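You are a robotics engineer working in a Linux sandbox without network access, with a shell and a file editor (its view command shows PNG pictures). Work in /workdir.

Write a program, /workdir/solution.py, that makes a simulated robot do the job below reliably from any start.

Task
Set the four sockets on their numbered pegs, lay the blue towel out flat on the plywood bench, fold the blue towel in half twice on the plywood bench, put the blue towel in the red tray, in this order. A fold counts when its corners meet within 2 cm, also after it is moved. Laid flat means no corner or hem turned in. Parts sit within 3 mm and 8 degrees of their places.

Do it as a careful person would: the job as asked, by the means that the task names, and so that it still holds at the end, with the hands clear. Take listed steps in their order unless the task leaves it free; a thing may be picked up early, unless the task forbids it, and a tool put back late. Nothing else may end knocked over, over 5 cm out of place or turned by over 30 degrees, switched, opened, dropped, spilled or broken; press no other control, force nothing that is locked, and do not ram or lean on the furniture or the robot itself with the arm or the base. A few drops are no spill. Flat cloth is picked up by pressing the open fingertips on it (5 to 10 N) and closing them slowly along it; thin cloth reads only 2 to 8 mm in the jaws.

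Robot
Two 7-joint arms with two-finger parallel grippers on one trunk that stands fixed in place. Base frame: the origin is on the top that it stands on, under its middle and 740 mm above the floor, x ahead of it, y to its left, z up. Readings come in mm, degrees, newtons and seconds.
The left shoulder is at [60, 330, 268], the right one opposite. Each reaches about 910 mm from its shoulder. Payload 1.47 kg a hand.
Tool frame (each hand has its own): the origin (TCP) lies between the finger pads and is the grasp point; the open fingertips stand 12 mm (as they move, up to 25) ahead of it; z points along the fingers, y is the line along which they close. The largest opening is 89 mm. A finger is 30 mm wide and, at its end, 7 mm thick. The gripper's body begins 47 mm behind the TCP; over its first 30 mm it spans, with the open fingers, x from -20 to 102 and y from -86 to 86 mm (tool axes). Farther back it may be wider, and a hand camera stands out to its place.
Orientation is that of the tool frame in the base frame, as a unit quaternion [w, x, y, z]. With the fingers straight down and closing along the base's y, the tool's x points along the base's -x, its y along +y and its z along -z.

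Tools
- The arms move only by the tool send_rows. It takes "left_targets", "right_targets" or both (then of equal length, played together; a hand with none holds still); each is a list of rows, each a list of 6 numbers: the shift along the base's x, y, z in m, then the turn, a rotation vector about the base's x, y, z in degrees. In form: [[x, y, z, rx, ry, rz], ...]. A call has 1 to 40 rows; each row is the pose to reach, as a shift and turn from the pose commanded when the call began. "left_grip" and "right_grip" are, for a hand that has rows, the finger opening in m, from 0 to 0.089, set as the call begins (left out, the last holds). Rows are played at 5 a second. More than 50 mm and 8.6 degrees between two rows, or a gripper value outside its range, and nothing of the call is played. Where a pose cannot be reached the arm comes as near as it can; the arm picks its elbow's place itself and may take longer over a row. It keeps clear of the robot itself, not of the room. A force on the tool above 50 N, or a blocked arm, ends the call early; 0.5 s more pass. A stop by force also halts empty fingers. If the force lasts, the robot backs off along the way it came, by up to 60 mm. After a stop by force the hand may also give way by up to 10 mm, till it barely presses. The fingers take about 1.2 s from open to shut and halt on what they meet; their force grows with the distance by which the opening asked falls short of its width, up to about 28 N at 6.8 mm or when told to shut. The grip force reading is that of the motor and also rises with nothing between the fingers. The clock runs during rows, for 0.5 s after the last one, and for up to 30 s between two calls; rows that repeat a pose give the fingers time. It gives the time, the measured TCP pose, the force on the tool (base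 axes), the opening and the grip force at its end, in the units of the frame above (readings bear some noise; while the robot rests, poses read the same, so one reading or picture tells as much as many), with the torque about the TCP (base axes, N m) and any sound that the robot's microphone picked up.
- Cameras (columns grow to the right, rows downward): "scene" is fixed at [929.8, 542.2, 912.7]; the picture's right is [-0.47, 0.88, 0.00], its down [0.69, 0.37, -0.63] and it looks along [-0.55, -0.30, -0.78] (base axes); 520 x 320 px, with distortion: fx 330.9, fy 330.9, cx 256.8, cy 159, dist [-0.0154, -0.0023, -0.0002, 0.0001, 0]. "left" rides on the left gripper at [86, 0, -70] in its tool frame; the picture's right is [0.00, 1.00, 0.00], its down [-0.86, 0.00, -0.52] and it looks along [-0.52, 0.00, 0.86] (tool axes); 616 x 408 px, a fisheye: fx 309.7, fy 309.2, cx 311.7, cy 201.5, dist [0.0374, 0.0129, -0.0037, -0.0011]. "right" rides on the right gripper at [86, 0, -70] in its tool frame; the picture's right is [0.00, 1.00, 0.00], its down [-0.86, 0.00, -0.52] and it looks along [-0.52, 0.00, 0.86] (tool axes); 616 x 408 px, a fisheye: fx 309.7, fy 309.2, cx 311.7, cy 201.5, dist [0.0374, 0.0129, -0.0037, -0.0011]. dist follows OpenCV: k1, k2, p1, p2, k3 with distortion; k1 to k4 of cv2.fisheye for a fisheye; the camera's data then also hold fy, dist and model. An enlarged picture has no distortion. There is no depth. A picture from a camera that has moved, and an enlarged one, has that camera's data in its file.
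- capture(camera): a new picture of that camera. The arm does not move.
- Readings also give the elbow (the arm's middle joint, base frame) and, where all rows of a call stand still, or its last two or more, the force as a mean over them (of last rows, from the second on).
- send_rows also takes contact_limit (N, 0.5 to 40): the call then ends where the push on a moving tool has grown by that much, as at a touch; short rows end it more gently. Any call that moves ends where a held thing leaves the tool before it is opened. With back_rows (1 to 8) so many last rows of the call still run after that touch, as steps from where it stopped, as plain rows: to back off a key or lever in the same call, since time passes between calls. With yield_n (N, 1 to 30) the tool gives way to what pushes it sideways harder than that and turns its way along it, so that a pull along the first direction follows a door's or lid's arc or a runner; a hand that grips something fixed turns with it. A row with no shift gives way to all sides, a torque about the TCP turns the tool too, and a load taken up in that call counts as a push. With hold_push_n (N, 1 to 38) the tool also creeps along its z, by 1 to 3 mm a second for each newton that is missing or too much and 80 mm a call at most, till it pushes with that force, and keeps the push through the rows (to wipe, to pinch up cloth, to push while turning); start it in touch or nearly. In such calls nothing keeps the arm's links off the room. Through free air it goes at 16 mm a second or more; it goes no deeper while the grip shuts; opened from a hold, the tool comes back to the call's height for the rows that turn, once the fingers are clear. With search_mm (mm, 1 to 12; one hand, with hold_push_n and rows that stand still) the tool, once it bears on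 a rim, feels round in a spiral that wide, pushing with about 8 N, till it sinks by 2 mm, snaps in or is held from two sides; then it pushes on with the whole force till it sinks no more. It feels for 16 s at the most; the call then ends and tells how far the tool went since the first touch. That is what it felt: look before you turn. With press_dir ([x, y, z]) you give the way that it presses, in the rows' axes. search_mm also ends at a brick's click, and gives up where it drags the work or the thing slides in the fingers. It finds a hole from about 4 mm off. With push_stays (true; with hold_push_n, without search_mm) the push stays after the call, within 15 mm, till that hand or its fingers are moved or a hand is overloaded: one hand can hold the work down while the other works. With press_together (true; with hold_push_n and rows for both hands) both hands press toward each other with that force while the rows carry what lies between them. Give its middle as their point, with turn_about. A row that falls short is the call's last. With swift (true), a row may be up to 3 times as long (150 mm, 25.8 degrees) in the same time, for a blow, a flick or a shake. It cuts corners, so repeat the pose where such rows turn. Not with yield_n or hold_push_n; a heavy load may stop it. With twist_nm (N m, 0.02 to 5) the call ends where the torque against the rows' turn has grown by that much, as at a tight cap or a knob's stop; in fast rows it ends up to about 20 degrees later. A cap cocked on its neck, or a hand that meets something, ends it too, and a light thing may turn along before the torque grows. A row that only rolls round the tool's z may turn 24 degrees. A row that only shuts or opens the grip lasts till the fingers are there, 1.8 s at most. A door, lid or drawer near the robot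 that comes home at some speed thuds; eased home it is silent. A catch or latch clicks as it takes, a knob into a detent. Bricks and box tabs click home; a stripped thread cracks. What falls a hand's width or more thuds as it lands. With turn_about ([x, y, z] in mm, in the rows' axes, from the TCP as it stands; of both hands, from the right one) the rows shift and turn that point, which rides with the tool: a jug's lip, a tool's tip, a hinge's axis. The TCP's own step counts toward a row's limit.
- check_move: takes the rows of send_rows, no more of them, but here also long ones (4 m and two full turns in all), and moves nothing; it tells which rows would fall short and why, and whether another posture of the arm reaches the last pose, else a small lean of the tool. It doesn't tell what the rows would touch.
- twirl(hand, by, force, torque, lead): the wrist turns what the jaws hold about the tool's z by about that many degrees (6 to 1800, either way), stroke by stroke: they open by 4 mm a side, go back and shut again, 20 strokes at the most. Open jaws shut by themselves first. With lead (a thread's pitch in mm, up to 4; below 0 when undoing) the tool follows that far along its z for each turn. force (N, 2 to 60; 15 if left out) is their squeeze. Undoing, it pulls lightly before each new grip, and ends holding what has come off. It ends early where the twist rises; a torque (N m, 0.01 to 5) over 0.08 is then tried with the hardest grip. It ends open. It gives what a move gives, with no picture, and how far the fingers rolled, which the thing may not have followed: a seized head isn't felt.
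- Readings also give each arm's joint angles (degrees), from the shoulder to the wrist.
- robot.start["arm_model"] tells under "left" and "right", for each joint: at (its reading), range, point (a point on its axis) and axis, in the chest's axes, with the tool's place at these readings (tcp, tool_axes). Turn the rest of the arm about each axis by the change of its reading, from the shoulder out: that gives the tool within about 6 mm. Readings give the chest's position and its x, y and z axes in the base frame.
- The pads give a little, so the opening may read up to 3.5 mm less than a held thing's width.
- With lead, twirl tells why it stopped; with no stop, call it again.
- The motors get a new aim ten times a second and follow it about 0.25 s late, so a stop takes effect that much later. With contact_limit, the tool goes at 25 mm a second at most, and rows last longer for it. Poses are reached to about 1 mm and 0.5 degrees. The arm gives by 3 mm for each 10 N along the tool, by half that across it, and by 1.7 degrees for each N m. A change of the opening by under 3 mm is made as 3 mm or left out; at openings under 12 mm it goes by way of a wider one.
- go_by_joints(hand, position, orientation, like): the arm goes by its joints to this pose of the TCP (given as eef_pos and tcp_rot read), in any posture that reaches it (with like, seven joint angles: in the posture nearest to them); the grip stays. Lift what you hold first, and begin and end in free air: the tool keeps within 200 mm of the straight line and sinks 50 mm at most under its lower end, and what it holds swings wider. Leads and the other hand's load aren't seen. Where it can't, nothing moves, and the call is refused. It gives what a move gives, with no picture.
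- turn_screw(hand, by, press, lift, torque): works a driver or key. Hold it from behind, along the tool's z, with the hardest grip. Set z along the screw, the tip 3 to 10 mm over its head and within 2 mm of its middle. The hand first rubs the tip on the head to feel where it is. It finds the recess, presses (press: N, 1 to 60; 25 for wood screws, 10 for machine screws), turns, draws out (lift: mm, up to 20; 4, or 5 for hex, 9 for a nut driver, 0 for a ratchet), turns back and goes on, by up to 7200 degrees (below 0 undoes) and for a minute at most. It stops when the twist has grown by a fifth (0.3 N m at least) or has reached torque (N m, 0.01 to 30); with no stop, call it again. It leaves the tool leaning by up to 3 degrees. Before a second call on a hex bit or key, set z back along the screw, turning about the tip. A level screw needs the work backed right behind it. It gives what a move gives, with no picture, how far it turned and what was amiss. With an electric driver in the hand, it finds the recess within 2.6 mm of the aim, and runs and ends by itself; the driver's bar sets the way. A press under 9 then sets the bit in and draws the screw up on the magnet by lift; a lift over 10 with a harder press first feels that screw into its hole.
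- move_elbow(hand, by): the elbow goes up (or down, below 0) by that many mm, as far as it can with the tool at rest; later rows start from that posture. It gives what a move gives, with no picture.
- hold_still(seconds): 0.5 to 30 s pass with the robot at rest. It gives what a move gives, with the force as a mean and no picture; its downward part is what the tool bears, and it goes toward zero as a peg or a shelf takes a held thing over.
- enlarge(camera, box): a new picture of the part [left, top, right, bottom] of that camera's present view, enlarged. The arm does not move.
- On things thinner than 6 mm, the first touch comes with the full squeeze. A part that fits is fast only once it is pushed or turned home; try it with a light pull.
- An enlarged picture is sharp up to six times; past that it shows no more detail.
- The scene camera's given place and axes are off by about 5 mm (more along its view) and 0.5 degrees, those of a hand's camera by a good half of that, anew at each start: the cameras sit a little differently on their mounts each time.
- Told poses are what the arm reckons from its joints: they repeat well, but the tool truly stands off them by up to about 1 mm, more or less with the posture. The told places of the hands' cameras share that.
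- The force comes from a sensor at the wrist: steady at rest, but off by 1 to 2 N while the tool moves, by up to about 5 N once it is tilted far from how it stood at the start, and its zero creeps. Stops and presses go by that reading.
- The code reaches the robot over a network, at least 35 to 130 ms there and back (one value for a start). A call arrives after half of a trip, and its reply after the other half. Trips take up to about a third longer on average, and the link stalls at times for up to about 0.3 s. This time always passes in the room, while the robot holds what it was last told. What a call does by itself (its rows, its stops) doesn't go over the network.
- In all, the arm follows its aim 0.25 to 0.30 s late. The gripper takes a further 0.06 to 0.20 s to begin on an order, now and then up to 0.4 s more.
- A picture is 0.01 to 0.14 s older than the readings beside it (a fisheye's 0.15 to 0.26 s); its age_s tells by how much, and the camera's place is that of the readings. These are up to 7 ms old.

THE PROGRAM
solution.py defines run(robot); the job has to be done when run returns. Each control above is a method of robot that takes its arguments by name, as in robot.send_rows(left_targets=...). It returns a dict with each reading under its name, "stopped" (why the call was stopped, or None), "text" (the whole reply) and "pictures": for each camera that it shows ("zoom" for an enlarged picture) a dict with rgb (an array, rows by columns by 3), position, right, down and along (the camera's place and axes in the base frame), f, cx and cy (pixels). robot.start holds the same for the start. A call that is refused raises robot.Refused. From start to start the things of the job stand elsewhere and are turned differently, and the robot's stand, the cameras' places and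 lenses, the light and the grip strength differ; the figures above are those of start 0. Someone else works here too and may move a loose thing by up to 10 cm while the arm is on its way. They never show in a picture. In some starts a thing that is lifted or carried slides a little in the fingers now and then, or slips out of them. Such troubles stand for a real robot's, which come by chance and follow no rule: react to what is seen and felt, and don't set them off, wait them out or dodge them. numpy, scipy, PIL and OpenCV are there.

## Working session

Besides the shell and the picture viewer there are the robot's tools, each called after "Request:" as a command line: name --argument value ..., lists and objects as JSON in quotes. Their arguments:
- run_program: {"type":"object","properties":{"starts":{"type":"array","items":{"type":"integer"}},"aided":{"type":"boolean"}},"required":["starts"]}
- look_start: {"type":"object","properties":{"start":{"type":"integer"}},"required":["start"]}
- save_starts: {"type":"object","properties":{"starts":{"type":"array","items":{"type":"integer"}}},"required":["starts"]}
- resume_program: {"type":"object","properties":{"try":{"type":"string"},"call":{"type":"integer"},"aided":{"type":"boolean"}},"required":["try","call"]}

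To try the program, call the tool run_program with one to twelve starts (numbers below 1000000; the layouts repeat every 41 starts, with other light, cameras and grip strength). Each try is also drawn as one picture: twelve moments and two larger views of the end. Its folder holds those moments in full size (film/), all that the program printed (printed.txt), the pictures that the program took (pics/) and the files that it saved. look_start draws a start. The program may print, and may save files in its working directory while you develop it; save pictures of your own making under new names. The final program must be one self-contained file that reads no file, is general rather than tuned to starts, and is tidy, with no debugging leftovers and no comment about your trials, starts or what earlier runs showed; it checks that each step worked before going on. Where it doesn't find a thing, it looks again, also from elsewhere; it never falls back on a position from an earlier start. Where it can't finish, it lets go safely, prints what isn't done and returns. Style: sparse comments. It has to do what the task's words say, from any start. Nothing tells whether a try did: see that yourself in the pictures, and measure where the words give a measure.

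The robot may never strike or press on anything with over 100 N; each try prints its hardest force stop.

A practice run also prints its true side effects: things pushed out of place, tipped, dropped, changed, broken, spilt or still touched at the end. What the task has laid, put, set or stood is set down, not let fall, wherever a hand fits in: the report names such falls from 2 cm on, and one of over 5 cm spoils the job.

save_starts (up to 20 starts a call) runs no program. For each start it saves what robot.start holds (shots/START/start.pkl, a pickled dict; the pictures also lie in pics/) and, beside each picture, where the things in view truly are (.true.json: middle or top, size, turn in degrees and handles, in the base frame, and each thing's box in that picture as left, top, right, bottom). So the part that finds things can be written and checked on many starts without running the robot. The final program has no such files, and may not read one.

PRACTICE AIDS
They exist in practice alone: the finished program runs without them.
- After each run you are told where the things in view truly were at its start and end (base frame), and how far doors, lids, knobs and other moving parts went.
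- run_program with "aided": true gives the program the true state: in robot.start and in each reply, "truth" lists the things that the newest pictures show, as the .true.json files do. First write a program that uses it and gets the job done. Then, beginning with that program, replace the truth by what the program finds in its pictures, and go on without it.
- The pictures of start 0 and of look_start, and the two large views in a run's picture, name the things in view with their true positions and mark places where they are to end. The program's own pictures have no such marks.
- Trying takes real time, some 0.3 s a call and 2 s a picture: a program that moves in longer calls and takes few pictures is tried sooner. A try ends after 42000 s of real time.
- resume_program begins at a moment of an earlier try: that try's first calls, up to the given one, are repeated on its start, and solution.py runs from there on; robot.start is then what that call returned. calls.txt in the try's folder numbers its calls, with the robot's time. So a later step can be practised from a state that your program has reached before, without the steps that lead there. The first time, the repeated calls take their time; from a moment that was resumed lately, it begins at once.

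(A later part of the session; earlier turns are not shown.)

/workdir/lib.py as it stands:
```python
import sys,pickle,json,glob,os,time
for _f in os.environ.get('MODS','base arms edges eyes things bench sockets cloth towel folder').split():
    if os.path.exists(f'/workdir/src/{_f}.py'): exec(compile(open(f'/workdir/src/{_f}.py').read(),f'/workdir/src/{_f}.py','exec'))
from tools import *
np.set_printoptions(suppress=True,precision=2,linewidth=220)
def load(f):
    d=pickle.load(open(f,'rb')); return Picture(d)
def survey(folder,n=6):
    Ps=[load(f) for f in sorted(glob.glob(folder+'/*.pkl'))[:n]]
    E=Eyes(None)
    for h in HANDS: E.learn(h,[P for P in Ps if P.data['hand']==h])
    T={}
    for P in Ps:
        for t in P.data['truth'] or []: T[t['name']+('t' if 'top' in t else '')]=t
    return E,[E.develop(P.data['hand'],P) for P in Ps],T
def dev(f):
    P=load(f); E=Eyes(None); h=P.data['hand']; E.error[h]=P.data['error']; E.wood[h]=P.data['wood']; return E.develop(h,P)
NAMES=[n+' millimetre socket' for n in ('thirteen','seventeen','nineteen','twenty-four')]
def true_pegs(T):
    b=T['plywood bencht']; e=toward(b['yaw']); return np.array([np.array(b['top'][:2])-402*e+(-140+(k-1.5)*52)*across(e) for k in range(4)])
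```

```bash
cd /workdir && cat src/folder.py src/dbg.py src/dbg2.py exp/e30.py exp/full.py
```

```text
class TowelFolder:
    def __init__(self, worker):
        self.worker, self.arms, self.eyes, self.bench = worker, worker.arms, worker.eyes, worker.bench
        self.hands = ClothHands(worker)
        self.sizes = [(LONG, SHORT)]
        self.creases = []
        self.held_line = None
        self.patted = False

    def do_all(self):
        self.begin()
        for _ in range(22):
            try:
                if self.advance(self.look()):
                    return
            except Trouble:
                self.hands.let_go()
        raise Trouble("the towel is not " + ("laid out and folded", "folded twice", "in the tray")[len(self.creases)])

    def advance(self, sheet):
        """Checks how the towel lies and takes the next step; a spoilt fold is undone. Tells whether all is done."""
        stowed = self.tray.gap(sheet.line).max() < 0
        if sheet.misfit(*self.sizes[-1]) > (18 if stowed else 13):
            del self.creases[:], self.sizes[1:]
            self.patted = False
        if sheet.misfit(*self.sizes[-1]) > 18 or not self.creases and sheet.misfit(*self.sizes[0]) > 13:
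            hem = self.best_hem(sheet)
            self.spread(sheet, hem) if hem else self.gather(sheet)
        elif not self.patted:
            self.patted = True
            for corner in sorted(sheet.corners(), key=lambda xy: xy[1]):
                self.hands.pat(sheet.tip_near(corner, 30))
        elif len(self.creases) < 2:
            self.fold(sheet)
        elif not stowed:
            self.stow(sheet)
        else:
            return True
        return False

    def begin(self):
        bench, pictures = self.bench, self.worker.survey(VIEWS)
        bench.draw(pictures)
        if not bench.tray.any():
            raise Trouble("the tray was not found")
        self.tray = Tray(pictures, bench.grid.xy(np.argwhere(bench.tray).mean(0)[::-1]))
        self.hands.map_room(self.tray)
        cells = np.argwhere(bench.cloth)[:, ::-1]
        self.near = bench.grid.xy(cells.mean(0)) if len(cells) else self.hands.centre
        self.axis = toward(90)

    def overhead(self, xy, z):
        arms, options = self.arms, []
        for hand, yaw, pitch in itertools.product(HANDS, range(-180, 180, 15), (16, 30, 44)):
            back = 63 + (pitch - 16) * (z + 70) / 55
            p = pitched(xy - back * toward(yaw), z, arms.easy_yaw(hand, xy, yaw), pitch)
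            cost = arms.strain(hand, p) + 6 * (toward(yaw) @ self.axis) ** 2 + dist(arms.aim[hand][:2], xy) / 400
            options.append((cost + (pitch - 16) / 3, hand, p))
        for cost, hand, p in sorted(options, key=lambda o: o[0])[:10]:
            self.worker.park(other(hand))
            way = [arms.here(hand, z=max(arms.aim[hand][2], TRAVEL)), p]
            if cost < math.inf and arms.possible({hand: way}):
                arms.move(hand, *way, grip=OPEN)
                return self.eyes.look(hand)
        for hand in HANDS:
            arms.unwind(hand)
        raise Trouble("no view of the towel")

    def look(self):
        pictures, xy = [], self.near
        for _ in range(4):
            pictures.append(self.overhead(xy, 400 - 70 * len(self.creases)))
            sheet = Sheet(self.bench, pictures, self.near)
            self.near, self.axis = sheet.middle, sheet.axis
            if not len(sheet.hidden):
                break
            xy = (sheet.middle + sheet.hidden[len(sheet.hidden) // 2]) / 2
        return sheet

    def lay(self, shape, drag, onward):
        end, angle, n = self.hands.lay(shape, drag, onward)
        self.near, self.axis = end - np.mean([t for _, t in shape]) * n, toward(angle)
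        self.held_line = end
        return n

    def gather(self, sheet):
        """From a heap to a towel that is doubled along its diagonal."""
        hands = self.hands
        reach = max(dist(t.xy, sheet.middle) for t in sheet.tips)
        hand, = hands.take((cost + min(tip.flaw, 20) + (reach - dist(tip.xy, sheet.middle)) / 8, grips)
                           for tip in sheet.tips for cost, grips in hands.corner_options(sheet, tip))

        def onward(place, _):
            return sum(hands.awkward_pair(place(s * 215, 15), place(-s * 75, 205)) for s in (1, -1)) / 2

        for _ in range(3):
            hands.trail(hand)
            half = hands.hoist(290, 520, (hands.centre, 90, 260)) / 2
            if half > 185:
                self.lay([(half + 25, -15), (120, 250), (-120, 250), (-half - 25, -15)], 50, onward)
                self.held_line = None
                return
            self.arms.grip(hand, 30)
            hands.holding.remove(hand)
            hand = other(hand)
        raise Trouble("no two corners were found")

    def best_hem(self, sheet):
        """A long hem with a sound corner, best not the one that was held last."""
        def cost(hem):
            again = self.held_line is not None and abs((self.held_line - hem.tip.xy) @ hem.inside) < 70
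            return (hem.tip.flaw / 4 + abs(LONG - hem.reach) / 30 + max(0, 400 - hem.free) / 150 + 4 * again
                    + self.hands.awkward_pair(hem.place(45, 16), hem.place(390, 16)) / 4)

        return min(sheet.long_hems(), key=cost, default=None) if sheet.area > 0.53 * LONG * SHORT else None

    def spread(self, sheet, hem):
        """Lays the towel out from near the two ends of a long hem."""
        hands = self.hands
        if hem.free > hem.reach - 90:
            far = hem.spot(min(LONG - 42, hem.free - 22))
        else:
            far = max((hem.place(hem.reach - 26, d) for d in range(0, 22, 3)), key=sheet.depth)
        hands.take(hands.pairings(*[Spot.on(sheet, xy, heading(hem.along)) for xy in (hem.spot(42), far)]))
        body = np.sign(across(toward(hands.line()[1])) @ hem.inside)
        hands.hoist(310, 440)

        def onward(place, side):
            return (hands.awkward_pair(place(0, 5), place(0, 265)) + 3 * (side == body)
                    + hands.awkward_pair(place(180, 265), place(-180, 265)) / 6)

        self.lay([(225, -16), (225, 278), (-225, 278), (-225, -16)], 70, onward)

    def middle_spot(self, ends, inward, inset, closing, **kind):
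        """Inside the middle of the side between these corners."""
        def update(seen):
            return seen.nearest(np.mean([seen.tip_near(xy, 30).xy for xy in ends], 0)) + inset * inward

        return Spot(ends.mean(0) + inset * inward, heading(inward) + closing, update, **kind)

    def fold(self, sheet):
        """Lifts the towel by the line across its length and lays the two halves down together."""
        hands, (length, width) = self.hands, self.sizes[-1]
        sides = sheet.corners().reshape(2, 2, 2)
        if self.creases and (sides[0] - sides[1]).mean(0) @ self.creases[0] < 0:
            sides = sides[::-1]
        d = unit((sides[1] - sides[0]).mean(0))
        if self.creases:
            spots = self.middle_spot(sides[0], d, 14, 90, layers=2), self.middle_spot(sides[1], -d, 24, 90, layers=2, thinnest=3.2)
        else:
            spots = self.middle_spot(sides[0], d, 18, 90), self.middle_spot(sides[1], -d, 18, 90)
        hands.take(hands.pairings(*spots))
        hang = length / 2 - 12
        hands.hoist(hang + 30, width - 20)

        def onward(place, _):
            if self.creases:
                return min(hands.awkward(h, place(0, 0)) + hands.awkward(h, self.tray.middle) for h in [self.tray_hand()])
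            return hands.awkward_pair(place(0, 5), place(0, hang - 24))

        self.creases.append(self.lay([(width / 2, -10), (width / 2, hang), (-width / 2, hang), (-width / 2, -10)], 40, onward))
        self.sizes.append((width, length / 2))

    def find_tray(self):
        tray = Tray([self.overhead(self.tray.middle, 380)], self.tray.middle)
        if tray.sure and max(dist(tray.middle, self.tray.middle), 2 * abs(wrap(tray.yaw - self.tray.yaw, 180))) > 10:
            self.tray = tray
            self.hands.map_room(tray)

    def tray_hand(self):
        return min(HANDS, key=lambda hand: self.hands.awkward(hand, self.tray.middle))

    def stow(self, sheet):
        """Takes the packet by its open end and draws it down into the tray."""
        self.find_tray()
        arms, hands, hand = self.arms, self.hands, self.tray_hand()
        corners = sheet.corners()
        ends = corners[np.argsort(-corners @ self.creases[0])[:2]]
        inward = unit(corners.mean(0) - ends.mean(0))
        spot, hang = self.middle_spot(ends, inward, 15, 0, layers=4, thinnest=1.0), 195

        def way(p, n):
            end = self.tray.middle + 108 * n
            yaw = arms.easy_yaw(hand, self.tray.middle, p[3] + heading(n) - heading(-inward))
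            return [hands.aloft(hand, end - back * n, z + 4, yaw) for back, z in hands.descent(hang, 40)]

        def ways(p):
            options = [way(p, toward(self.tray.yaw + turn)) for turn in (0, 180)]
            return sorted(((max(hands.toil(hand, q, 30) for q in w), w) for w in options), key=lambda o: o[0])

        hands.take((cost + ways(p)[0][0], {hand: (p, spot)}) for cost, p in hands.pinches(hand, spot))
        p = arms.aim[hand]
        for _, down in ways(p):
            over = [raised(shifted(p, 30 * inward), 100), raised(shifted(p, 120 * inward), hang + 65), raised(down[0], 40)]
            if arms.possible({hand: over + down}):
                arms.move(hand, *over, speed=130)
                arms.wait(1)
                hands.check_hold()
                arms.move(hand, *down, speed=100)
                hands.release()
                self.near = self.tray.middle
                return
        raise Trouble("the tray is out of reach")
import pickle, time
np.set_printoptions(suppress=True, precision=1, linewidth=250)
_n = [0]
_log = open("log.txt", "a")
def log(*a):
    print(*a, file=_log, flush=True)
def keep(name, obj):
    _n[0] += 1
    if isinstance(obj, Picture):
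        obj = obj.data
    pickle.dump(obj, open(f"{_n[0]:03d}_{name}.pkl", "wb"))
def truth(A, word):
    return [t for t in A.now.get("truth", []) if word in t["name"]]
def brief(A, hand, tag=""):
    log(tag, hand[0], "t", A.now["t"], A.pos(hand), A.aim[hand][3:].round(), "F", A.force(hand), "w", A.width(hand), A.now[hand+"_grip_force"], "q", A.joints(hand).round().astype(int), "ez", A.now[hand+"_elbow"][2])
def towel_truth(A, tag=""):
    for t in truth(A, "towel"):
        log(tag, "towel", np.array(t["own_corners"]).astype(int).tolist(), t["lies_open"], t["top_z"])
def snap(A, centre=(380, 120, 50), half=330, name="s"):
    if not hasattr(A, "scene0"):
        A.scene0 = Picture(A.robot.start["pictures"]["scene"]) if "scene" in A.robot.start.get("pictures", {}) else Picture(A.robot.capture(camera="scene")["pictures"]["scene"])
    p = A.scene0
    uv = p.project(np.array(centre, float)); r = half * p.f[0] / dist(centre, p.pos)
    z = A.note(A.robot.enlarge(camera="scene", box=[int(k) for k in (max(0, uv[0]-r), max(0, uv[1]-r), min(p.w, uv[0]+r), min(p.h, uv[1]+r))]))
    towel_truth(A, name)
    return z
def corners(A):
    return np.array(truth(A, "towel")[0]["own_corners"])
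def bench_xy(A, u, v):
    b = [t for t in A.robot.start["truth"] if "bench" in t["name"]][0]
    e = toward(b["yaw"])
    return np.array(b["top"][:2]) + u*e + v*across(e)
_take = Eyes.take
def _keep_take(self, hand, box=None):
    P = _take(self, hand, box); A = self.arms
    keep(hand + ("_zoom" if box else ""), dict(P.data, truth=A.now.get("truth"), tcp=A.pos(hand), aim=A.aim[hand].copy(), hand=hand, width=A.width(hand), t=A.now["t"], error=self.error.get(hand), wood=self.wood.get(hand)))
    return P
Eyes.take = _keep_take
def _fmt(v):
    if isinstance(v, Socket): return f"S{v.k}({v.foot.round(1)} tilt {v.tilt:.1f} yaw {v.yaw():.1f})"
    if isinstance(v, Rail): return f"Rail({v.middle.round(1)} {v.yaw:.1f} {v.lift:.1f})"
    if isinstance(v, (Picture,)): return "P"
    if isinstance(v, np.ndarray): return str(v.round(1)) if v.size < 13 else "arr"
    if isinstance(v, (list, tuple)): return "(" + ", ".join(_fmt(x) for x in v[:8]) + ")"
    if isinstance(v, dict): return "{" + ", ".join(f"{k}: {_fmt(x)}" for k, x in v.items()) + "}"
    if isinstance(v, float): return f"{v:.2f}"
    return str(v)[:110] if isinstance(v, (str, int, bool, np.generic, type(None))) else type(v).__name__
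_A = []
def trace(cls, *names, args=True):
    for name in names:
        def wrap_(f, name=name):
            def g(*a, **k):
                t0 = time.process_time()
                r = f(*a, **k)
                log(f"[{_A[0].now['t'] if _A else 0} #{_n[0]} cpu{time.process_time()-t0:.1f}] {name}", _fmt(a[1:]) if args else "", "->", _fmt(r))
                return r
            return g
        f = cls.__dict__[name]
        setattr(cls, name, staticmethod(wrap_(f.__func__)) if isinstance(f, staticmethod) else wrap_(f))
_init = Arms.__init__
def _init2(self, robot):
    _A.append(self); _init(self, robot)
    self.robot = _Spy(robot)
_why = [""]
class _Spy:
    def __init__(self, robot): self._r = robot
    def __getattr__(self, k): return getattr(self._r, k)
    def check_move(self, **k):
        r = self._r.check_move(**k); t = r["text"]; _why[0] = t[t.find("(") + 1:][:70].replace("\n", " "); return r
Arms.__init__ = _init2
_send = Arms.send
def _send2(self, tracks, grips=None, **o):
    r = _send(self, tracks, grips, **o)
    if r or o or grips:
        for h in tracks: brief(self, h, f"   {'HALT ' + r[:150] if r else ''} {grips or ''} {o or ''}")
    for h in tracks:
        if self.now[h + "_elbow"][2] < 330: log("LOW ELBOW", h, self.now[h + "_elbow"], self.joints(h))
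    return r
Arms.send = _send2
_possible = Arms.possible
def _possible2(self, ways):
    r = _possible(self, ways)
    if not r: log("   impossible", {h: _fmt(w[-1]) for h, w in ways.items()}, _why[0])
    return r
Arms.possible = _possible2
trace(SocketSetter, "choose", "held", "look_from", "locate")
trace(Socket, "find"); trace(Rail, "refined", args=False)
def gaps(A, tag=""):
    if not truth(A, "towel"): return
    C = corners(A); log(tag, "T", C.astype(int).tolist(), truth(A, "towel")[0]["lies_open"], truth(A, "towel")[0]["top_z"], "01,23,03,12,02,13:", [round(dist(C[i], C[j])) for i, j in ((0, 1), (2, 3), (0, 3), (1, 2), (0, 2), (1, 3))])
_f0 = _fmt
def _fmt(v):
    if isinstance(v, Tip): return f"Tip({v.xy.round()} a{v.angle:.0f} f{v.flaw:.0f})"
    if isinstance(v, Sheet): return f"Sheet(area {v.area / 1314:.1f} box {dist(*v.box[:2]):.0f}x{dist(*v.box[1:3]):.0f} hid {len(v.hidden)} {' '.join(_fmt(t)[3:] for t in v.tips)})"
    if isinstance(v, Hem): return f"Hem({v.tip.xy.round()} {heading(v.along):.0f} free {v.free:.0f} reach {v.reach:.0f})"
    if isinstance(v, Tray): return f"Tray({v.middle.round()} {v.yaw} {v.sure})"
    return _f0(v)
_look = TowelFolder.look
def _look2(self):
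    s = _look(self); log(f"[{self.arms.now['t']} #{_n[0]}] LOOK", _fmt(s), "misfit", [round(s.misfit(*d)) for d in ((450, 292), (292, 225), (225, 146))]); gaps(self.arms); return s
TowelFolder.look = _look2
_tray = Tray.__init__
def _tray2(self, *a):
    _tray(self, *a); log("TRAY", _fmt(self), [(t["top"], t["yaw"]) for t in truth(_A[0], "tray") if "top" in t])
Tray.__init__ = _tray2
SNAP = [True]
def _snapper(cls, name, z=80):
    f = cls.__dict__[name]
    def g(self, *a, **k):
        r = f(self, *a, **k)
        if SNAP[0]: snap(self.arms, (*self.centre, z), 380)
        return r
    setattr(cls, name, g)
trace(ClothHands, "lay", "take", "hoist", args=False); _snapper(ClothHands, "hoist", 130)
def start_towel(robot):
    W = Worker(robot); B = W.bench; F = TowelFolder(W)
    for h in HANDS: W.arms.withdraw(h, 120)
    sv = W.survey
    def survey(views):
        P = sv(views)
        if B.rail is None:
            b = [t for t in W.arms.now["truth"] if "bench" in t["name"]][0]; e = toward(b["yaw"])
            B.rail = Rail(np.array(b["top"][:2]) - 402 * e - 140 * across(e), b["yaw"] + 90)
            B.sockets = {k: Socket(k, at(B.rail.peg(k), 12)) for k in range(4)}
        return P
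    W.survey = survey
    F.begin()
    return F
trace(TowelFolder, "best_hem", args=False); trace(Sheet, "long_hems", args=False)
def raw(A, hand, half=45, point=None):
    rot = A.rot(hand); q = rot.inv().apply((tips_of(A.aim[hand]) if point is None else point) - A.pos(hand)) - CAMERA_AT
    c = CAMERA_AXES @ q; r = math.hypot(*c[:2]); uv = c[:2] / r * math.atan2(r, c[2]) * 312 + [310, 202]; k = min(200, max(52, half * 310 / np.linalg.norm(q)))
    uv = np.clip(uv, k, [616 - k, 408 - k])
    if A.moving: A.wait(0.5)
    A.note(A.robot.enlarge(camera=hand, box=[int(v) for v in (uv[0] - k, uv[1] - k, uv[0] + k, uv[1] + k)]))
def quick(robot):
    W = Worker(robot); H = ClothHands(W); return W.arms, H
def _step(cls, *names):
    for name in names:
        def w(f, name=name):
            def g(self, *a, **k):
                log(f"[{self.arms.now['t']} #{_n[0]}] STEP {name}")
                try:
                    return f(self, *a, **k)
                except Trouble as e:
                    log(f"[{self.arms.now['t']} #{_n[0]}] TROUBLE in {name}: {e}"); raise
            return g
        setattr(cls, name, w(cls.__dict__[name]))
_step(TowelFolder, "gather", "spread", "fold", "stow"); _step(ClothHands, "pat")
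def _watch(cls, *names):
    for name in names:
        def w(f, name=name):
            def g(self, *a, **k):
                try:
                    return f(self, *a, **k)
                except Trouble as e:
                    log(f"[{self.arms.now['t']} #{_n[0]}] TROUBLE in {name}: {e}"); raise
            return g
        setattr(cls, name, w(cls.__dict__[name]))
_watch(TowelFolder, "look"); _watch(SocketSetter, "step")
_look3 = TowelFolder.look
def _look4(self):
    if self.arms.now["t"] > TMAX: raise SystemError("late")
    return _look3(self)
TowelFolder.look = _look4
TMAX = 900
def run(robot):
    W = Worker(robot)
    try:
        SocketSetter(W).set_all()
        log(f"[{W.arms.now['t']} #{_n[0]}] STEP sockets done")
        TowelFolder(W).do_all()
        log("STEP DONE")
    except (Trouble, SystemError) as e:
        log("TROUBLE end", e); print("TROUBLE", e)
    log("END", W.arms.now["t"])
```

```bash
cd /workdir && cat src/bench.py src/eyes.py exp/e32.py exp/e35.py; cat b.sh sum.py looks.py lg.sh z.sh
```

```text
def fingertip(opening):
    return 25 - 13 * (opening / OPEN) ** 2.6


def hand_points(opening):
    """The hand's outside, in tool axes."""
    steps = ((0, 0), (7, 0), (7, 9), (13, 19), (13, 32), (23, 42), (38, 58))
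    fingers = [(x, side * (opening / 2 + out), fingertip(opening) - back)
               for x in np.linspace(-15, 15, 5) for out, back in steps for side in (1, -1)]
    blocks = (((-20, 20), (-45, -15, 15, 45), (-47,)), ((-38, 38), (-45, -15, 15, 45), (-70, -100, -150, -210)),
              ((-72,), (-25, 0, 25), (-85, -105, -125)), ((55, 75, 102), (-18, 0, 18), (-52, -85)))
    return np.array(fingers + [p for block in blocks for p in itertools.product(*block)], float)


class Bench:
    """What is known to stand on the bench, as seen from above."""

    def __init__(self):
        self.grid = Grid((350, 0), (750, 1000), 5)
        self.rail, self.sockets = None, {}

    def votes(self, pictures, kind, z):
        """In how many pictures each cell at height z is of that kind."""
        points, total = self.grid.points(z), 0
        for picture in pictures:
            steep = np.linalg.norm(points[..., :2] - picture.pos[:2], axis=2) < 1.9 * (picture.pos[2] - z)
            total = total + steep * picture.sample(points, kind(picture).astype(np.float32))
        return total

    def draw(self, pictures):
        wood = self.votes(pictures, woody, 0) > 0.6
        self.wood = ndimage.binary_opening(wood, np.ones((3, 3)))
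        labels = ndimage.label(self.wood)[0]
        self.wood = (np.bincount(labels.ravel()) > 400)[labels] & self.wood
        box = cv2.boxPoints(cv2.minAreaRect(cv2.findNonZero(self.wood.astype(np.uint8))))
        self.top = cv2.fillConvexPoly(np.zeros(wood.shape, np.uint8), box.round().astype(np.int32), 1) > 0
        self.corners = self.grid.xy(box)
        self.wall = self.backboard(pictures)
        self.cloth = self.largest((self.votes(pictures, clothy, 10) > 0.6) & ~wood)
        self.tray = self.largest((self.votes(pictures, lambda p: dyed(p, 0), 15) > 0.6) & ~wood)
        self.relief = ndimage.grey_dilation(np.maximum(130.0 * self.wall, 30.0 * self.tray), 3)

    def backboard(self, pictures):
        """All that lies beyond the side on which blue paint stands."""
        def blue(side):
            line = np.linspace(at(side[0], 50), at(side[1], 50), 60)[None]
            seen = np.concatenate([p.sample(line, p.tint)[p.shows(line)] @ [-1, 1] > 0.7 for p in pictures])
            return (seen.sum() + 1) / (len(seen) + 2)

        a, b = max(zip(self.corners, np.roll(self.corners, -1, 0)), key=blue)
        return (self.grid.points()[..., :2] - a) @ unit(a + b - 2 * self.corners.mean(0)) > -10

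    def largest(self, mask):
        """The largest broad patch that lies within the plywood's outline."""
        labels = ndimage.label(ndimage.binary_opening(mask & self.top, np.ones((5, 5))))[0]
        return ndimage.binary_fill_holes(labels == 1 + np.argmax(np.bincount(labels.ravel(), minlength=2)[1:]))

    def lookup(self, raster, xy):
        cells = np.clip(np.rint(self.grid.cells(xy)).astype(int), 0, np.array(raster.shape[::-1]) - 1)
        return raster[cells[..., 1], cells[..., 0]]

    def height(self, xy, without=None, margin=2.0, cloth=55.0):
        top = np.maximum(self.lookup(self.relief, xy), RAIL_TOP * (self.rail.gap(xy) < margin))
        top = np.maximum(top, cloth * self.lookup(self.cloth, xy))
        discs = [(self.rail.peg(k), 7, PEG_TOP) for k in range(4)] + [(np.zeros(2), 50, 125)]
        for k, socket in self.sockets.items():
            if k != without:
                z = socket.middle[2] + (LENGTH / 2 if socket.tilt < 30 else socket.radius)
                discs += [(socket.middle[:2] + d * socket.axis[:2], socket.radius + 0.5, z) for d in (-14, 0, 14)]
        centres, radii, heights = (np.array(v) for v in zip(*discs))
        inside = ((xy[..., None, :] - centres) ** 2).sum(-1) < (radii + margin) ** 2
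        return np.maximum(top, (inside * heights).max(-1))

    def candidates(self, pictures, k):
        """Where the k-th socket may be, likeliest first."""
        spots = []
        ring = 38 * np.array([toward(a) for a in range(0, 360, 20)])
        for picture in pictures:
            for xy, area, _ in marks(picture, k, 10):
                if (dist(xy, self.rail.tag(k)) > 16 and self.lookup(self.wood, xy + ring).mean() > 0.25
                        and not self.lookup(self.tray, xy)):
                    weight = min(area, 150) * (0.1 if self.lookup(self.cloth, xy) else 1)
                    spots.append((xy - 0.6 * RADII[k] * unit(picture.pos[:2] - xy), weight))
        found = []
        while spots:
            support = [sum(w for b, w in spots if dist(a, b) < 20) for a, _ in spots]
            middle = spots[int(np.argmax(support))][0]
            near = [spot for spot in spots if dist(spot[0], middle) < 20]
            found.append(np.average([xy for xy, _ in near], 0, [w for _, w in near]))
            spots = [spot for spot in spots if dist(spot[0], middle) > 35]
        return found

    def clearing(self, k, near):
        """Open places on the bench, roomy and close ones first."""
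        cells = self.grid.points()[::6, ::6, :2].reshape(-1, 2)
        filled = ndimage.binary_closing(self.wood, np.ones((11, 11)))
        room = self.lookup(ndimage.distance_transform_edt(filled) * self.grid.step, cells)
        room = np.minimum(room, self.rail.gap(cells))
        for j, socket in self.sockets.items():
            if j != k:
                room = np.minimum(room, np.linalg.norm(cells - socket.middle[:2], axis=1) - 20)
        worth = 5 * np.minimum(room, 80) - np.linalg.norm(cells - near, axis=1) - 5 * np.maximum(130 - cells[:, 0], 0)
        places = []
        for i in np.argsort(-worth):
            if room[i] > 45 and len(places) < 6 and all(dist(cells[i], p) > 70 for p in places):
                places.append(cells[i])
        return places
CAMERA_AT = np.array([86.3, 0.0, -69.1])
CAMERA_AXES = np.array([[0.0, 1.0, 0.0], [-0.8559, 0.0, -0.5172], [-0.5172, 0.0, 0.8559]])
# Outline of an open finger as the hand's camera sees it: from, to, inward (tool axes).
FINGER_EDGES = (((-11.2, 44.4, 11.3), (9.7, 44.4, 11.3), (0, 0, -1)),
                ((-14.2, 44.4, 8.3), (-14.2, 44.4, -18.7), (1, 0, 0)),
                ((16.4, 47.5, 9.8), (16.4, 49.5, 9.8), (0, 0, -1)),
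                ((16.4, 50.9, 7.8), (16.4, 50.9, -0.2), (0, -1, 0)))


def tint(rgb):
    """Red and blue against green, on a log scale, so that shade drops out."""
    logs = np.log(np.asarray(rgb, np.float32) + 6)
    return logs[..., ::2] - logs[..., 1:2]


def wood_colour(pictures):
    """The commonest yellowish colour of the top that the robot stands on."""
    spots = Grid((150, 0), (130, 260), 6).points()
    pixels = np.concatenate([p.sample(spots, cv2.blur(p.rgb, (3, 3)))[p.shows(spots)] for p in pictures])
    pixels = pixels[(pixels.max(1) > 50) & (tint(pixels)[:, 1] < -0.2)]
    tints = tint(pixels)
    middle = np.median(tints, 0)
    for radius in (0.15, 0.1, 0.08):
        near = np.linalg.norm(tints - middle, axis=1) < radius
        middle = np.median(tints[near], 0)
    return np.median(pixels[near], 0)


def mount_error(pictures):
    """How the camera sits on its mount, from the outline of the open fingers."""
    view = pictures[0].placed(CAMERA_AT, CAMERA_AXES)
    image = -60 * np.log(np.mean([p.rgb.max(2) for p in pictures], 0).astype(np.float32) + 10)
    points, along, inward = [], [], []
    for mirror, (a, b, into) in itertools.product(np.array([[1.0, 1, 1], [1, -1, 1]]), FINGER_EDGES):
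        points += list(np.linspace(a, b, 7) * mirror)
        along += [unit(np.subtract(b, a)) * mirror] * 7
        inward += [into * mirror] * 7
    points, along, inward = map(np.array, (points, along, inward))
    error = np.zeros(4)
    for span in (8, 6, 3, 1.5, 1):
        found, normal, step = edge_hits(view.nudged(error), image, points, along, inward, span)

        def misfit(e):
            return ((view.nudged(e).project(points) - found) * normal).sum(1) * (step > 2)

        error = optimize.least_squares(misfit, error, loss="cauchy", f_scale=max(span / 3, 0.4)).x
    return error


class Eyes:
    """Pictures from the hands, with the mount corrected and the colours taken relative to the plywood."""

    def __init__(self, arms):
        self.arms = arms
        self.error, self.wood, self.lens = {}, {}, {}

    def take(self, hand, box=None):
        if self.arms.moving:
            self.arms.wait(0.5)
        robot = self.arms.robot
        reply = robot.capture(camera=hand) if box is None else robot.enlarge(camera=hand, box=box)
        return Picture(self.arms.note(reply)["pictures"][hand if box is None else "zoom"])

    def learn(self, hand, pictures):
        self.error[hand] = mount_error(pictures)
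        self.wood[hand] = wood_colour(pictures)
        self.lens[hand] = pictures[0]

    def develop(self, hand, picture):
        picture = picture.nudged(self.error[hand])
        smooth = cv2.GaussianBlur(picture.rgb.astype(np.float32), (0, 0), 0.7)
        picture.light = picture.rgb * (100 / self.wood[hand]).astype(np.float32)
        picture.tint = tint(smooth) - tint(self.wood[hand])
        return picture

    def look(self, hand):
        return self.develop(hand, self.take(hand))

    def zoom(self, hand, point, half):
        rot = self.arms.rot(hand)
        view = self.lens[hand].placed(self.arms.pos(hand) + rot.apply(CAMERA_AT), rot.apply(CAMERA_AXES))
        reach = min(max(52, half * view.f[0] / dist(point, view.pos)), 200)
        u, v = np.clip(view.nudged(self.error[hand]).project(point), reach, [view.w - reach, view.h - reach])
        return self.develop(hand, self.take(hand, [int(k) for k in (u - reach, v - reach, u + reach, v + reach)]))
def close(F, hand, half=45):
    A = F.arms; return F.eyes.zoom(hand, tips_of(A.aim[hand]), half)
def run(robot):
    F = start_towel(robot); A = F.arms; H = F.hands; SNAP[0] = False
    s = F.look(); C = s.corners()           # 0-1 long (292)
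    best = None
    opts = []
    for a, b, a2, b2 in ((C[0], C[3], C[1], C[2]), (C[1], C[2], C[0], C[3])):
        n = unit(a2 + b2 - a - b); e = unit(b - a)
        def spot(c, d, n=n):
            return Spot(c + 15 * n + 17 * d, heading(n), lambda seen: seen.tip_near(c, 30).xy + 15 * n + 17 * d, layers=4, thinnest=1.0)
        for cost, g in H.pairings(spot(a, e), spot(b, -e)):
            if all(abs(p[4:]).sum() < 1 for p, _ in g.values()):
                cost += sum(H.toil(h, shifted(p, 235 * n)) - 2 * toward(p[3]) @ unit(sp.xy - (a + b) / 2) for h, (p, sp) in g.items())
                opts.append((cost, g))
    opts = [o for o in opts if o[0] < 1e9]; log("opts", sorted(round(o[0], 1) for o in opts))
    H.take(opts)
    start = {h: A.aim[h].copy() for h in HANDS}; T = {h: tips_of(start[h])[:2] for h in HANDS}
    n = across(unit(T["left"] - T["right"])); n *= np.sign(n @ (s.middle - T["left"]))
    for h in HANDS: close(F, h)
    def st(t, z, lean): return {h: [on_tips(T[h] + t * n, z, start[h][3], -lean * n)] for h in HANDS}
    L = 292 - 2 * 34 - 4
    for u, z, lean in ((0.1, 45, 0), (0.28, 85, 0), (0.5, 100, LEAN / 2), (0.72, 80, LEAN), (0.9, 40, LEAN), (1, 10, LEAN)):
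        A.follow(st(u * L, z, lean), speed=110)
        if u in (0.5, 1):
            for h in HANDS: close(F, h)
            gaps(A, f"u{u}")
    H.holding = set(); A.grip(HANDS, 26)
    for h in HANDS: close(F, h)
    gaps(A, "open")
    A.follow(st(L + 55, 8 + LEAN / 5, LEAN), speed=50)
    for h in HANDS: close(F, h)
    gaps(A, "swept")
    A.follow(st(L + 55, 60, 0), speed=100)
    for h in HANDS: close(F, h, 70)
    F.creases = [n, n]; F.look()
def scoop2(A, jobs):
    """jobs: hand -> (edge point, inward, outward camera direction, bite)"""
    P, O = {}, {}
    for h, (xy, n, cam, bite) in jobs.items():
        O[h] = bite + 7; yaw = A.easy_yaw(h, xy, heading(cam))
        P[h] = on_tips(xy + (bite - O[h] / 2) * n, 0, yaw, LEAN * n)
        A.move(h, *A.way(h, raised(P[h], 16), 90), grip=O[h])
        A.attempt({h: [raised(P[h], -5)]}, contact_limit=4)
        P[h] = raised(A.aim[h], -2)
    A.follow({h: [P[h]] for h in jobs})
    steps = 5
    for k in range(1, steps + 1):
        o = {h: 0 if k == steps else O[h] + (12 - O[h]) * k / (steps - 1) for h in jobs}
        A.send({h: [raised(shifted(P[h], (O[h] - max(o[h], 6)) / 2 * jobs[h][1]), fingertip(o[h]) - fingertip(O[h]))] for h in jobs}, o)
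    ws = {h: [A.width(h)] for h in jobs}
    for h in jobs: raw(A, h)
    for k in range(3):
        jam = [h for h in jobs if A.width(h) > 5.8]
        if not jam: break
        A.grip(jam, 20); A.grip(jam, 0)
        for h in jam: ws[h].append(A.width(h))
    base = {h: A.aim[h].copy() for h in jobs}
    A.follow({h: [raised(shifted(base[h], 25 * jobs[h][1]), 45)] for h in jobs}, speed=100)
    for h in jobs: raw(A, h, 60); log("RES", h, jobs[h][3], ws[h], A.width(h))
    gaps(A, "RES")
    A.follow({h: [raised(base[h], 3)] for h in jobs}, speed=100)
    A.grip(list(jobs), 26)
    A.follow({h: [raised(shifted(base[h], -(jobs[h][3] + 16) * jobs[h][1]), 1.5), raised(shifted(base[h], -(jobs[h][3] + 16) * jobs[h][1]), 70)] for h in jobs}, speed=70)
def run(robot):
    A, H = quick(robot)
    for h in HANDS: A.withdraw(h, 120)
    A.note(robot.capture(camera="scene")); C = corners(A)[:, :2]
    K = {"left": C[2:].mean(0), "right": C[:2].mean(0)}
    n = unit(K["right"] - K["left"]); N = {"left": n, "right": -n}; e = across(n); e *= -np.sign(e[0])   # e: toward the crease
    for s, b in TRIALS:
        scoop2(A, {h: (K[h] + s * e, N[h], -e, b[i]) for i, h in enumerate(HANDS)})
#!/bin/bash
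cd /workdir; ./mk.sh src/base.py src/arms.py src/edges.py src/eyes.py src/things.py src/bench.py src/sockets.py "$@"
import sys,re,glob
# sum.py run-prefix : one line per run of the steps and looks
for d in sorted(sum((glob.glob(f'runs/{a}*') for a in sys.argv[1:]),[])):
    out=[]; L=open(d+'/log.txt').read().split('\n')
    for i,l in enumerate(L):
        m=re.search(r'#(\d+)\] LOOK Sheet\(area ([\d.]+).*misfit \[(\d+), (\d+), (\d+)\]',l)
        if m:
            g=re.search(r'\]\] ([\d.]+) ([\d.]+) 01.*\[(.*)\]',L[i+1]); mis=min(map(int,m.groups()[2:]))
            gs=[int(x) for x in g.group(3).split(',')] if g else []
            out.append(f"#{m.group(1)}:{float(m.group(2)):.0f}%"+(f"/m{mis}" if mis<30 else "")+(f"/g{[x for x in gs if x<70]}".replace(' ','') if mis<22 and any(x<70 for x in gs) else ""))
        elif 'STEP' in l:
            s=l.split('STEP ')[1]
            if not out or out[-1]!=s: out.append(s if 'sockets' not in s else 'S@'+l[1:].split('.')[0])
        elif 'TROUBLE' in l: out.append('!'+l.split('TROUBLE')[1].split(':',1)[-1].strip().replace('the towel','T')[:48]+'!')
        elif l.startswith('END'): out.append(l)
    print(d[5:], ' '.join(out)); print()
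import sys,re,os
from lib import *
# looks.py run... : top-down rectified views at every LOOK
ims=[];lab=[]
for d in sys.argv[2:]:
    d,_,sel=d.partition(':'); d=d if d.startswith('runs') else 'runs/'+d.replace('_','_start')
    for n in (sel.split(',') if sel else re.findall(r'#(\d+)\] LOOK',open(d+'/log.txt').read())):
        P=dev(glob.glob(f'{d}/{int(n):03d}_*.pkl')[0]); t=[t for t in P.data['truth'] or [] if 'towel' in t['name']]
        m=np.argwhere(clothy(P)[:240]&(P.light[:240,:,2]>70))[:,::-1]
        c=np.mean(t[0]['own_corners'],0)[:2] if t else P.on_plane(np.median(m,0),0)[:2]
        H=float(os.environ.get('H',310)); G=Grid(c,H,H/248); im=bgr(P.sample(G.points(2),P.rgb))
        for k,q in enumerate(t[0]['own_corners'] if t else []):
            u=G.cells(q).round().astype(int); cv2.circle(im,tuple(u.tolist()),3,(0,255,255),1)
        im=np.ascontiguousarray(im[::-1])
        for k,q in enumerate(t[0]['own_corners'] if t else []):
            u=G.cells(q).round().astype(int); cv2.putText(im,str(k),(int(u[0])+6,int(im.shape[0]-u[1])),0,0.6,(0,255,255),1)
        ims.append(im); lab.append(d.split('_start')[1]+' #'+n)
cols=int(sys.argv[1]); mont(ims,'tmp/m.png',cols,min(400,1600//cols),lab)
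#!/bin/bash
# compact log of the newest (or given) run
cd /workdir; d=${1:-$(ls -d runs/* | tail -1)}
grep -v "^s towel" $d/log.txt | sed -E 's/HALT stopped in row [0-9]+ \((left|right) hand\): the force on the tool changed.*\{.contact_limit.: [0-9.]+\}/TOUCH/; s/ q \[.*//; s/, .press_dir.: \[0, 0, -1\]//; s/01,23,03,12,02,13://; s/ +/ /g' | grep -E "${G:-.}" | uniq | cut -c1-${W:-170} | tail -${TAIL:-40}
#!/bin/bash
# z.sh cols size : zooms of the newest run
cd /workdir; d=${3:-$(ls -d runs/* | tail -1)}; ./lg.sh $d; python3 tools.py tmp/m.png $1 $2 $(ls $d/pics/*zoom.png) ${LAST:+$(ls $d/pics/*.png | tail -1)}
```

```bash
cd /workdir && python3 sum.py 051 | head -30; python3 - <<'E'
import json,glob
t=json.load(open(sorted(glob.glob('shots/0/*scene*.true.json')+glob.glob('shots/0/pics/*scene*.true.json'))[0]))
for x in (t if isinstance(t,list) else t.get('things',t)):
    if any(k in x['name'] for k in ('towel','tray','bench')): print(x)
E
sed -n 1,75p src/sockets.py; grep -n "def clothy" -A8 src/things.py; grep -n "def woody" -A6 src/things.py
```

```text
051_start0 S@125 #26:28% gather #30:63% spread #33:96%/m12 pat #34:96%/m11 fold #37:50%/m5/g[3,9] fold #40:26%/m8/g[2,30,5,33,33,5] stow #44:26% gather !a move was cut short: stopped in row 6 (left han! #47:15% gather !T does not lie as expected! #49:15% gather !T does not lie as expected! #51:15% gather !T does not lie as expected! #53:15% gather !T does not lie as expected! #55:15% gather !T does not lie as expected! #57:15% gather !T does not lie as expected! #59:15% gather !T does not lie as expected! #61:15% gather !T does not lie as expected! #63:15% gather !T does not lie as expected! #65:15% gather !T is not in sight! #68:15% gather #72:53% gather !T is out of reach! #75:16% gather #79:51% gather !the pinch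 is empty! #81:52% gather !end T is not laid out and folded! END 965.8

051_start1 S@108 #26:24% gather #30:56% spread #33:56% spread #36:50% gather !T is out of reach! #39:17% gather !T is not in sight! #42:20% gather #46:50% gather !a move was cut short: left hand out of reach, ap! #50:20% gather #54:28% gather #58:50% gather #62:55% spread #65:58% spread !the pinch is empty! #68:58% spread !T slipped! !end late! END 916.1

051_start12 S@160 #29:26% gather #33:48% gather !the pinch is empty! #35:49% gather !the pinch is empty! #37:50% gather !the pinch is empty! #39:51% gather !the pinch is empty! #41:51% gather !a move was cut short: stopped in row 8 (right ha! #46:19% gather !T is out of reach! #50:14% gather !the fingers met nothing! #52:14% gather !the fingers met nothing! #54:14% gather !the fingers met nothing! #56:14% gather !the fingers met nothing! #58:14% gather !the fingers met nothing! #60:14% gather !the fingers met nothing! #62:14% gather !the fingers met nothing! #64:14% gather !the fingers met nothing! #66:14% gather !the fingers met nothing! #68:14% gather !the fingers met nothing! #70:14% gather !the fingers met nothing! #72:14% gather !the fingers met nothing! #74:14% gather !the fingers met nothing! #76:14% gather !the fingers met nothing! #78:14% gather !the fingers met nothing! !end T is not laid out and folded! END 746.1

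051_start13 S@140 #32:25% gather #36:58% spread #39:74% spread #42:76% spread #45:79% spread #48:80% spread #51:83% spread #54:81% spread #57:82% spread #60:82% spread #63:83% spread #66:81% spread #69:79% spread #72:82% spread !end late! END 941.9

051_start17 S@184 #34:24% gather #38:38% gather #42:61% spread #45:74% spread #48:82% spread #51:82% spread #54:80% spread #57:81% spread #60:82% spread #63:82% spread #66:83% spread #69:82% spread #72:82% spread !end late! END 946.6

051_start2 !no way to the socket! !no way to the socket! !no way to the socket! S@173 #34:26% gather #38:64% spread #41:90% spread #44:93% spread !T is out of reach! #45:93% spread !T is out of reach! #46:93% spread !T is out of reach! #47:93% spread !T is out of reach! #48:93% spread !T is out of reach! #49:93% spread !T is out of reach! #50:93% spread !T is out of reach! #51:93% spread !T is out of reach! #52:93% spread !T is out of reach! #53:93% spread !T is out of reach! #54:93% spread !T is out of reach! #55:93% spread !T is out of reach! #56:93% spread !T is out of reach! #57:93% spread !T is out of reach! #58:93% spread !T is out of reach! #59:93% spread !T is out of reach! #60:93% spread !T is out of reach! #61:93% spread !T is out of reach! #62:93% spread !T is out of reach! !end T is not laid out and folded! END 434.1

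051_start21 !no way to the socket! !no way to the socket! !no way to the socket! !no way to the socket! !no way to the socket! S@325 #52:25% gather #56:34% gather #60:58% spread #63:81% spread #66:80% spread #69:78% spread !T slipped! #72:32% gather !the pinch is empty! #76:21% gather !the pinch is empty! #78:22% gather !T slipped! #80:22% gather !end late! END 927.2

051_start26 S@124 #29:24% gather #33:64% spread #36:94% spread #39:96% spread #42:94% spread #45:96% spread !the pinch is empty! #48:95% spread #51:92% spread #54:87% spread #57:78% spread #60:85% spread !the pinch is empty! #63:85% spread #66:79% spread #69:96%/m22 spread !end late! END 900.6

051_start3 S@125 #28:24% gather #32:50% gather !the pinch is empty! #34:51% gather !the pinch is empty! #36:52% gather !the pinch is empty! #38:53% gather !the pinch is empty! #40:53% spread #43:53% spread #46:95%/m22 spread #49:97%/m15 spread #52:98%/m12 pat #53:98%/m12 fold #56:51%/m5/g[14,4] fold #60:34% gather !T is out of reach! #64:22% gather #68:56% spread #71:95% spread !end late! END 941.2

051_start38 S@134 #29:26% gather !a move was cut short: left hand out of reach, ap! #31:26% gather !a move was cut short: left hand out of reach, ap! #33:26% gather !a move was cut short: left hand out of reach, ap! #35:26% gather !a move was cut short: left hand out of reach, ap! #37:26% gather #42:56% spread #45:58% gather #49:53% gather !the pinch is empty! #53:22% gather #57:60% spread #60:54% spread !T does not lie as expected! #63:56% spread !there is no room for T! #66:41% gather #70:80% spread #73:91% spread !end late! END 934.0

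051_start6 S@110 #26:24% gather #30:49% gather #34:63% spread #37:67% spread #40:71% spread #43:68% spread #46:75% spread #49:77% spread #52:77% spread #55:80% spread #58:86% spread #61:78% spread #64:82% spread #67:84% spread !a move was cut short: stopped in row 3 (right ha! !end late! END 929.9

051_start7 S@159 #28:25% gather #32:66% spread #35:93% spread !the pinch is empty! #38:94% spread #41:90% spread #44:87% spread #47:83% spread #50:88% spread #53:89% spread !the pinch is empty! #56:89% spread #59:89% spread #62:90% spread #65:95% spread !end late! END 917.1

{'name': 'blue towel', 'centre': [443.0, 139.0, 16.0], 'corners': [[428.0, 235.0, 4.0], [289.0, 63.0, 20.0], [503.0, 67.0, 1.0], [566.0, 201.0, 7.0]], 'top_z': 53.0, 'own_corners': [[408.0, 83.0, 1.0], [549.0, 162.0, 1.0], [514.0, 208.0, 23.0], [303.0, 75.0, 1.0]], 'lies_open': 0.28, 'box': [189, 143, 245, 223]}
{'name': 'plywood bench', 'top': [318.0, 247.0, 0.0], 'size': [1290.0, 690.0], 'yaw': 45.0}
{'name': 'red tray', 'top': [542.0, 450.0, 4.0], 'size': [230.0, 300.0], 'yaw': 56.0}
{'name': 'red tray', 'centre': [542.0, 450.0, 15.0], 'size': [240.0, 310.0, 30.0], 'yaw': 56.0, 'tilt': 0, 'foot_top_z': [0.0, 30.0], 'box': [224, 197, 363, 322]}
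TRAVEL = 170.0
GRIP_Z = 36.0
PITCHES = (0, -12, -24, -34, 14)
# Where a hand stands (x, y, z, yaw) to see the bench; the right hand's is the mirror image.
VIEWS = ((330, 520, 400, -90), (480, 220, 360, 0), (330, 260, 400, 90))
MORE_VIEWS = ((420, 200, 260, -70), (300, 150, 230, 0), (520, 330, 300, 50), (240, 570, 260, 90))


class Worker:
    def __init__(self, robot):
        self.arms = Arms(robot)
        self.eyes = Eyes(self.arms)
        self.bench = Bench()
        self.done = []

    def side(self, hand):
        return 1 if hand == "left" else -1

    def go(self, hand, goal, grip=None):
        self.arms.withdraw(hand, 110)
        self.arms.move(hand, *self.arms.way(hand, goal, TRAVEL), grip=grip)

    def rest(self, hand):
        return pose((200, 620 * self.side(hand)), 300, 60 * self.side(hand))

    def park(self, hand):
        arms = self.arms
        if dist(arms.aim[hand], self.rest(hand)) > 5:
            try:
                self.go(hand, self.rest(hand))
            except Trouble:
                arms.unwind(hand)
                self.go(hand, self.rest(hand))

    def survey(self, views):
        arms, shots = self.arms, {h: [] for h in HANDS}
        for x, y, z, yaw in views:
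            ways = {}
            for hand in HANDS:
                xy = (x, y * self.side(hand))
                goal = pose(xy, z, yaw * self.side(hand), 12 * arms.outward(hand, xy))
                ways[hand] = [arms.here(hand, z=max(arms.aim[hand][2], 230)), goal]
            arms.attempt(ways, grips={h: OPEN for h in HANDS})
            for hand in HANDS:
                shots[hand].append(self.eyes.take(hand))
        for hand in HANDS:
            if hand not in self.eyes.error:
                self.eyes.learn(hand, shots[hand])
        return [self.eyes.develop(hand, shot) for hand in HANDS for shot in shots[hand]]


class SocketSetter:
    def __init__(self, worker):
        self.worker, self.arms, self.eyes, self.bench = worker, worker.arms, worker.eyes, worker.bench
        self.seated = set()
        self.busy = None
        self.spoilt, self.blind, self.missing = [], [], []

    def set_all(self):
        bench = self.bench
        pictures = self.worker.survey(VIEWS)
        bench.rail = Rail.spot(pictures)
        if bench.rail is None:
            pictures += self.worker.survey(MORE_VIEWS)
            bench.rail = Rail.spot(pictures)
        if bench.rail is None:
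            raise Trouble("the pegs were not found")
        bench.draw(pictures)
        self.pictures = pictures
        for k in range(4):
            for xy in bench.candidates(pictures, k)[:1]:
                bench.sockets[k] = Socket(k, at(xy, 0))
        self.measure_rail()
        order = sorted(range(4), key=lambda k: -dist(bench.sockets[k].foot[:2], bench.rail.middle) if k in bench.sockets else 0)
        for k in 12 * order:
23:def clothy(picture):
24-    a, b = picture.tint[..., 0], picture.tint[..., 1]
25-    return (b - a > 0.72) & (a < -0.2) & (b + 0.5 * a < 0.5) & (picture.light[..., 2] > 40)
26-
27-
28-def marks(picture, k, z):
29-    """Small patches of the k-th colour: where each lies at height z, its area, and its pixels."""
30-    count, labels = cv2.connectedComponents(cv2.dilate(dyed(picture, k).astype(np.uint8), np.ones((3, 3))))
31-    labels *= dyed(picture, k)
19:def woody(picture):
20-    return (np.linalg.norm(picture.tint, axis=2) < 0.16) & (picture.light[..., 1] > 25)
21-
22-
23-def clothy(picture):
24-    a, b = picture.tint[..., 0], picture.tint[..., 1]
25-    return (b - a > 0.72) & (a < -0.2) & (b + 0.5 * a < 0.5) & (picture.light[..., 2] > 40)
```

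```bash
cd /workdir && H=290 python3 looks.py 4 051_0:30,33,37,40 051_3:46,52,56 051_26:33,36,39,42,45 051_7:32,35,41,47
```

```text
(no output)
```

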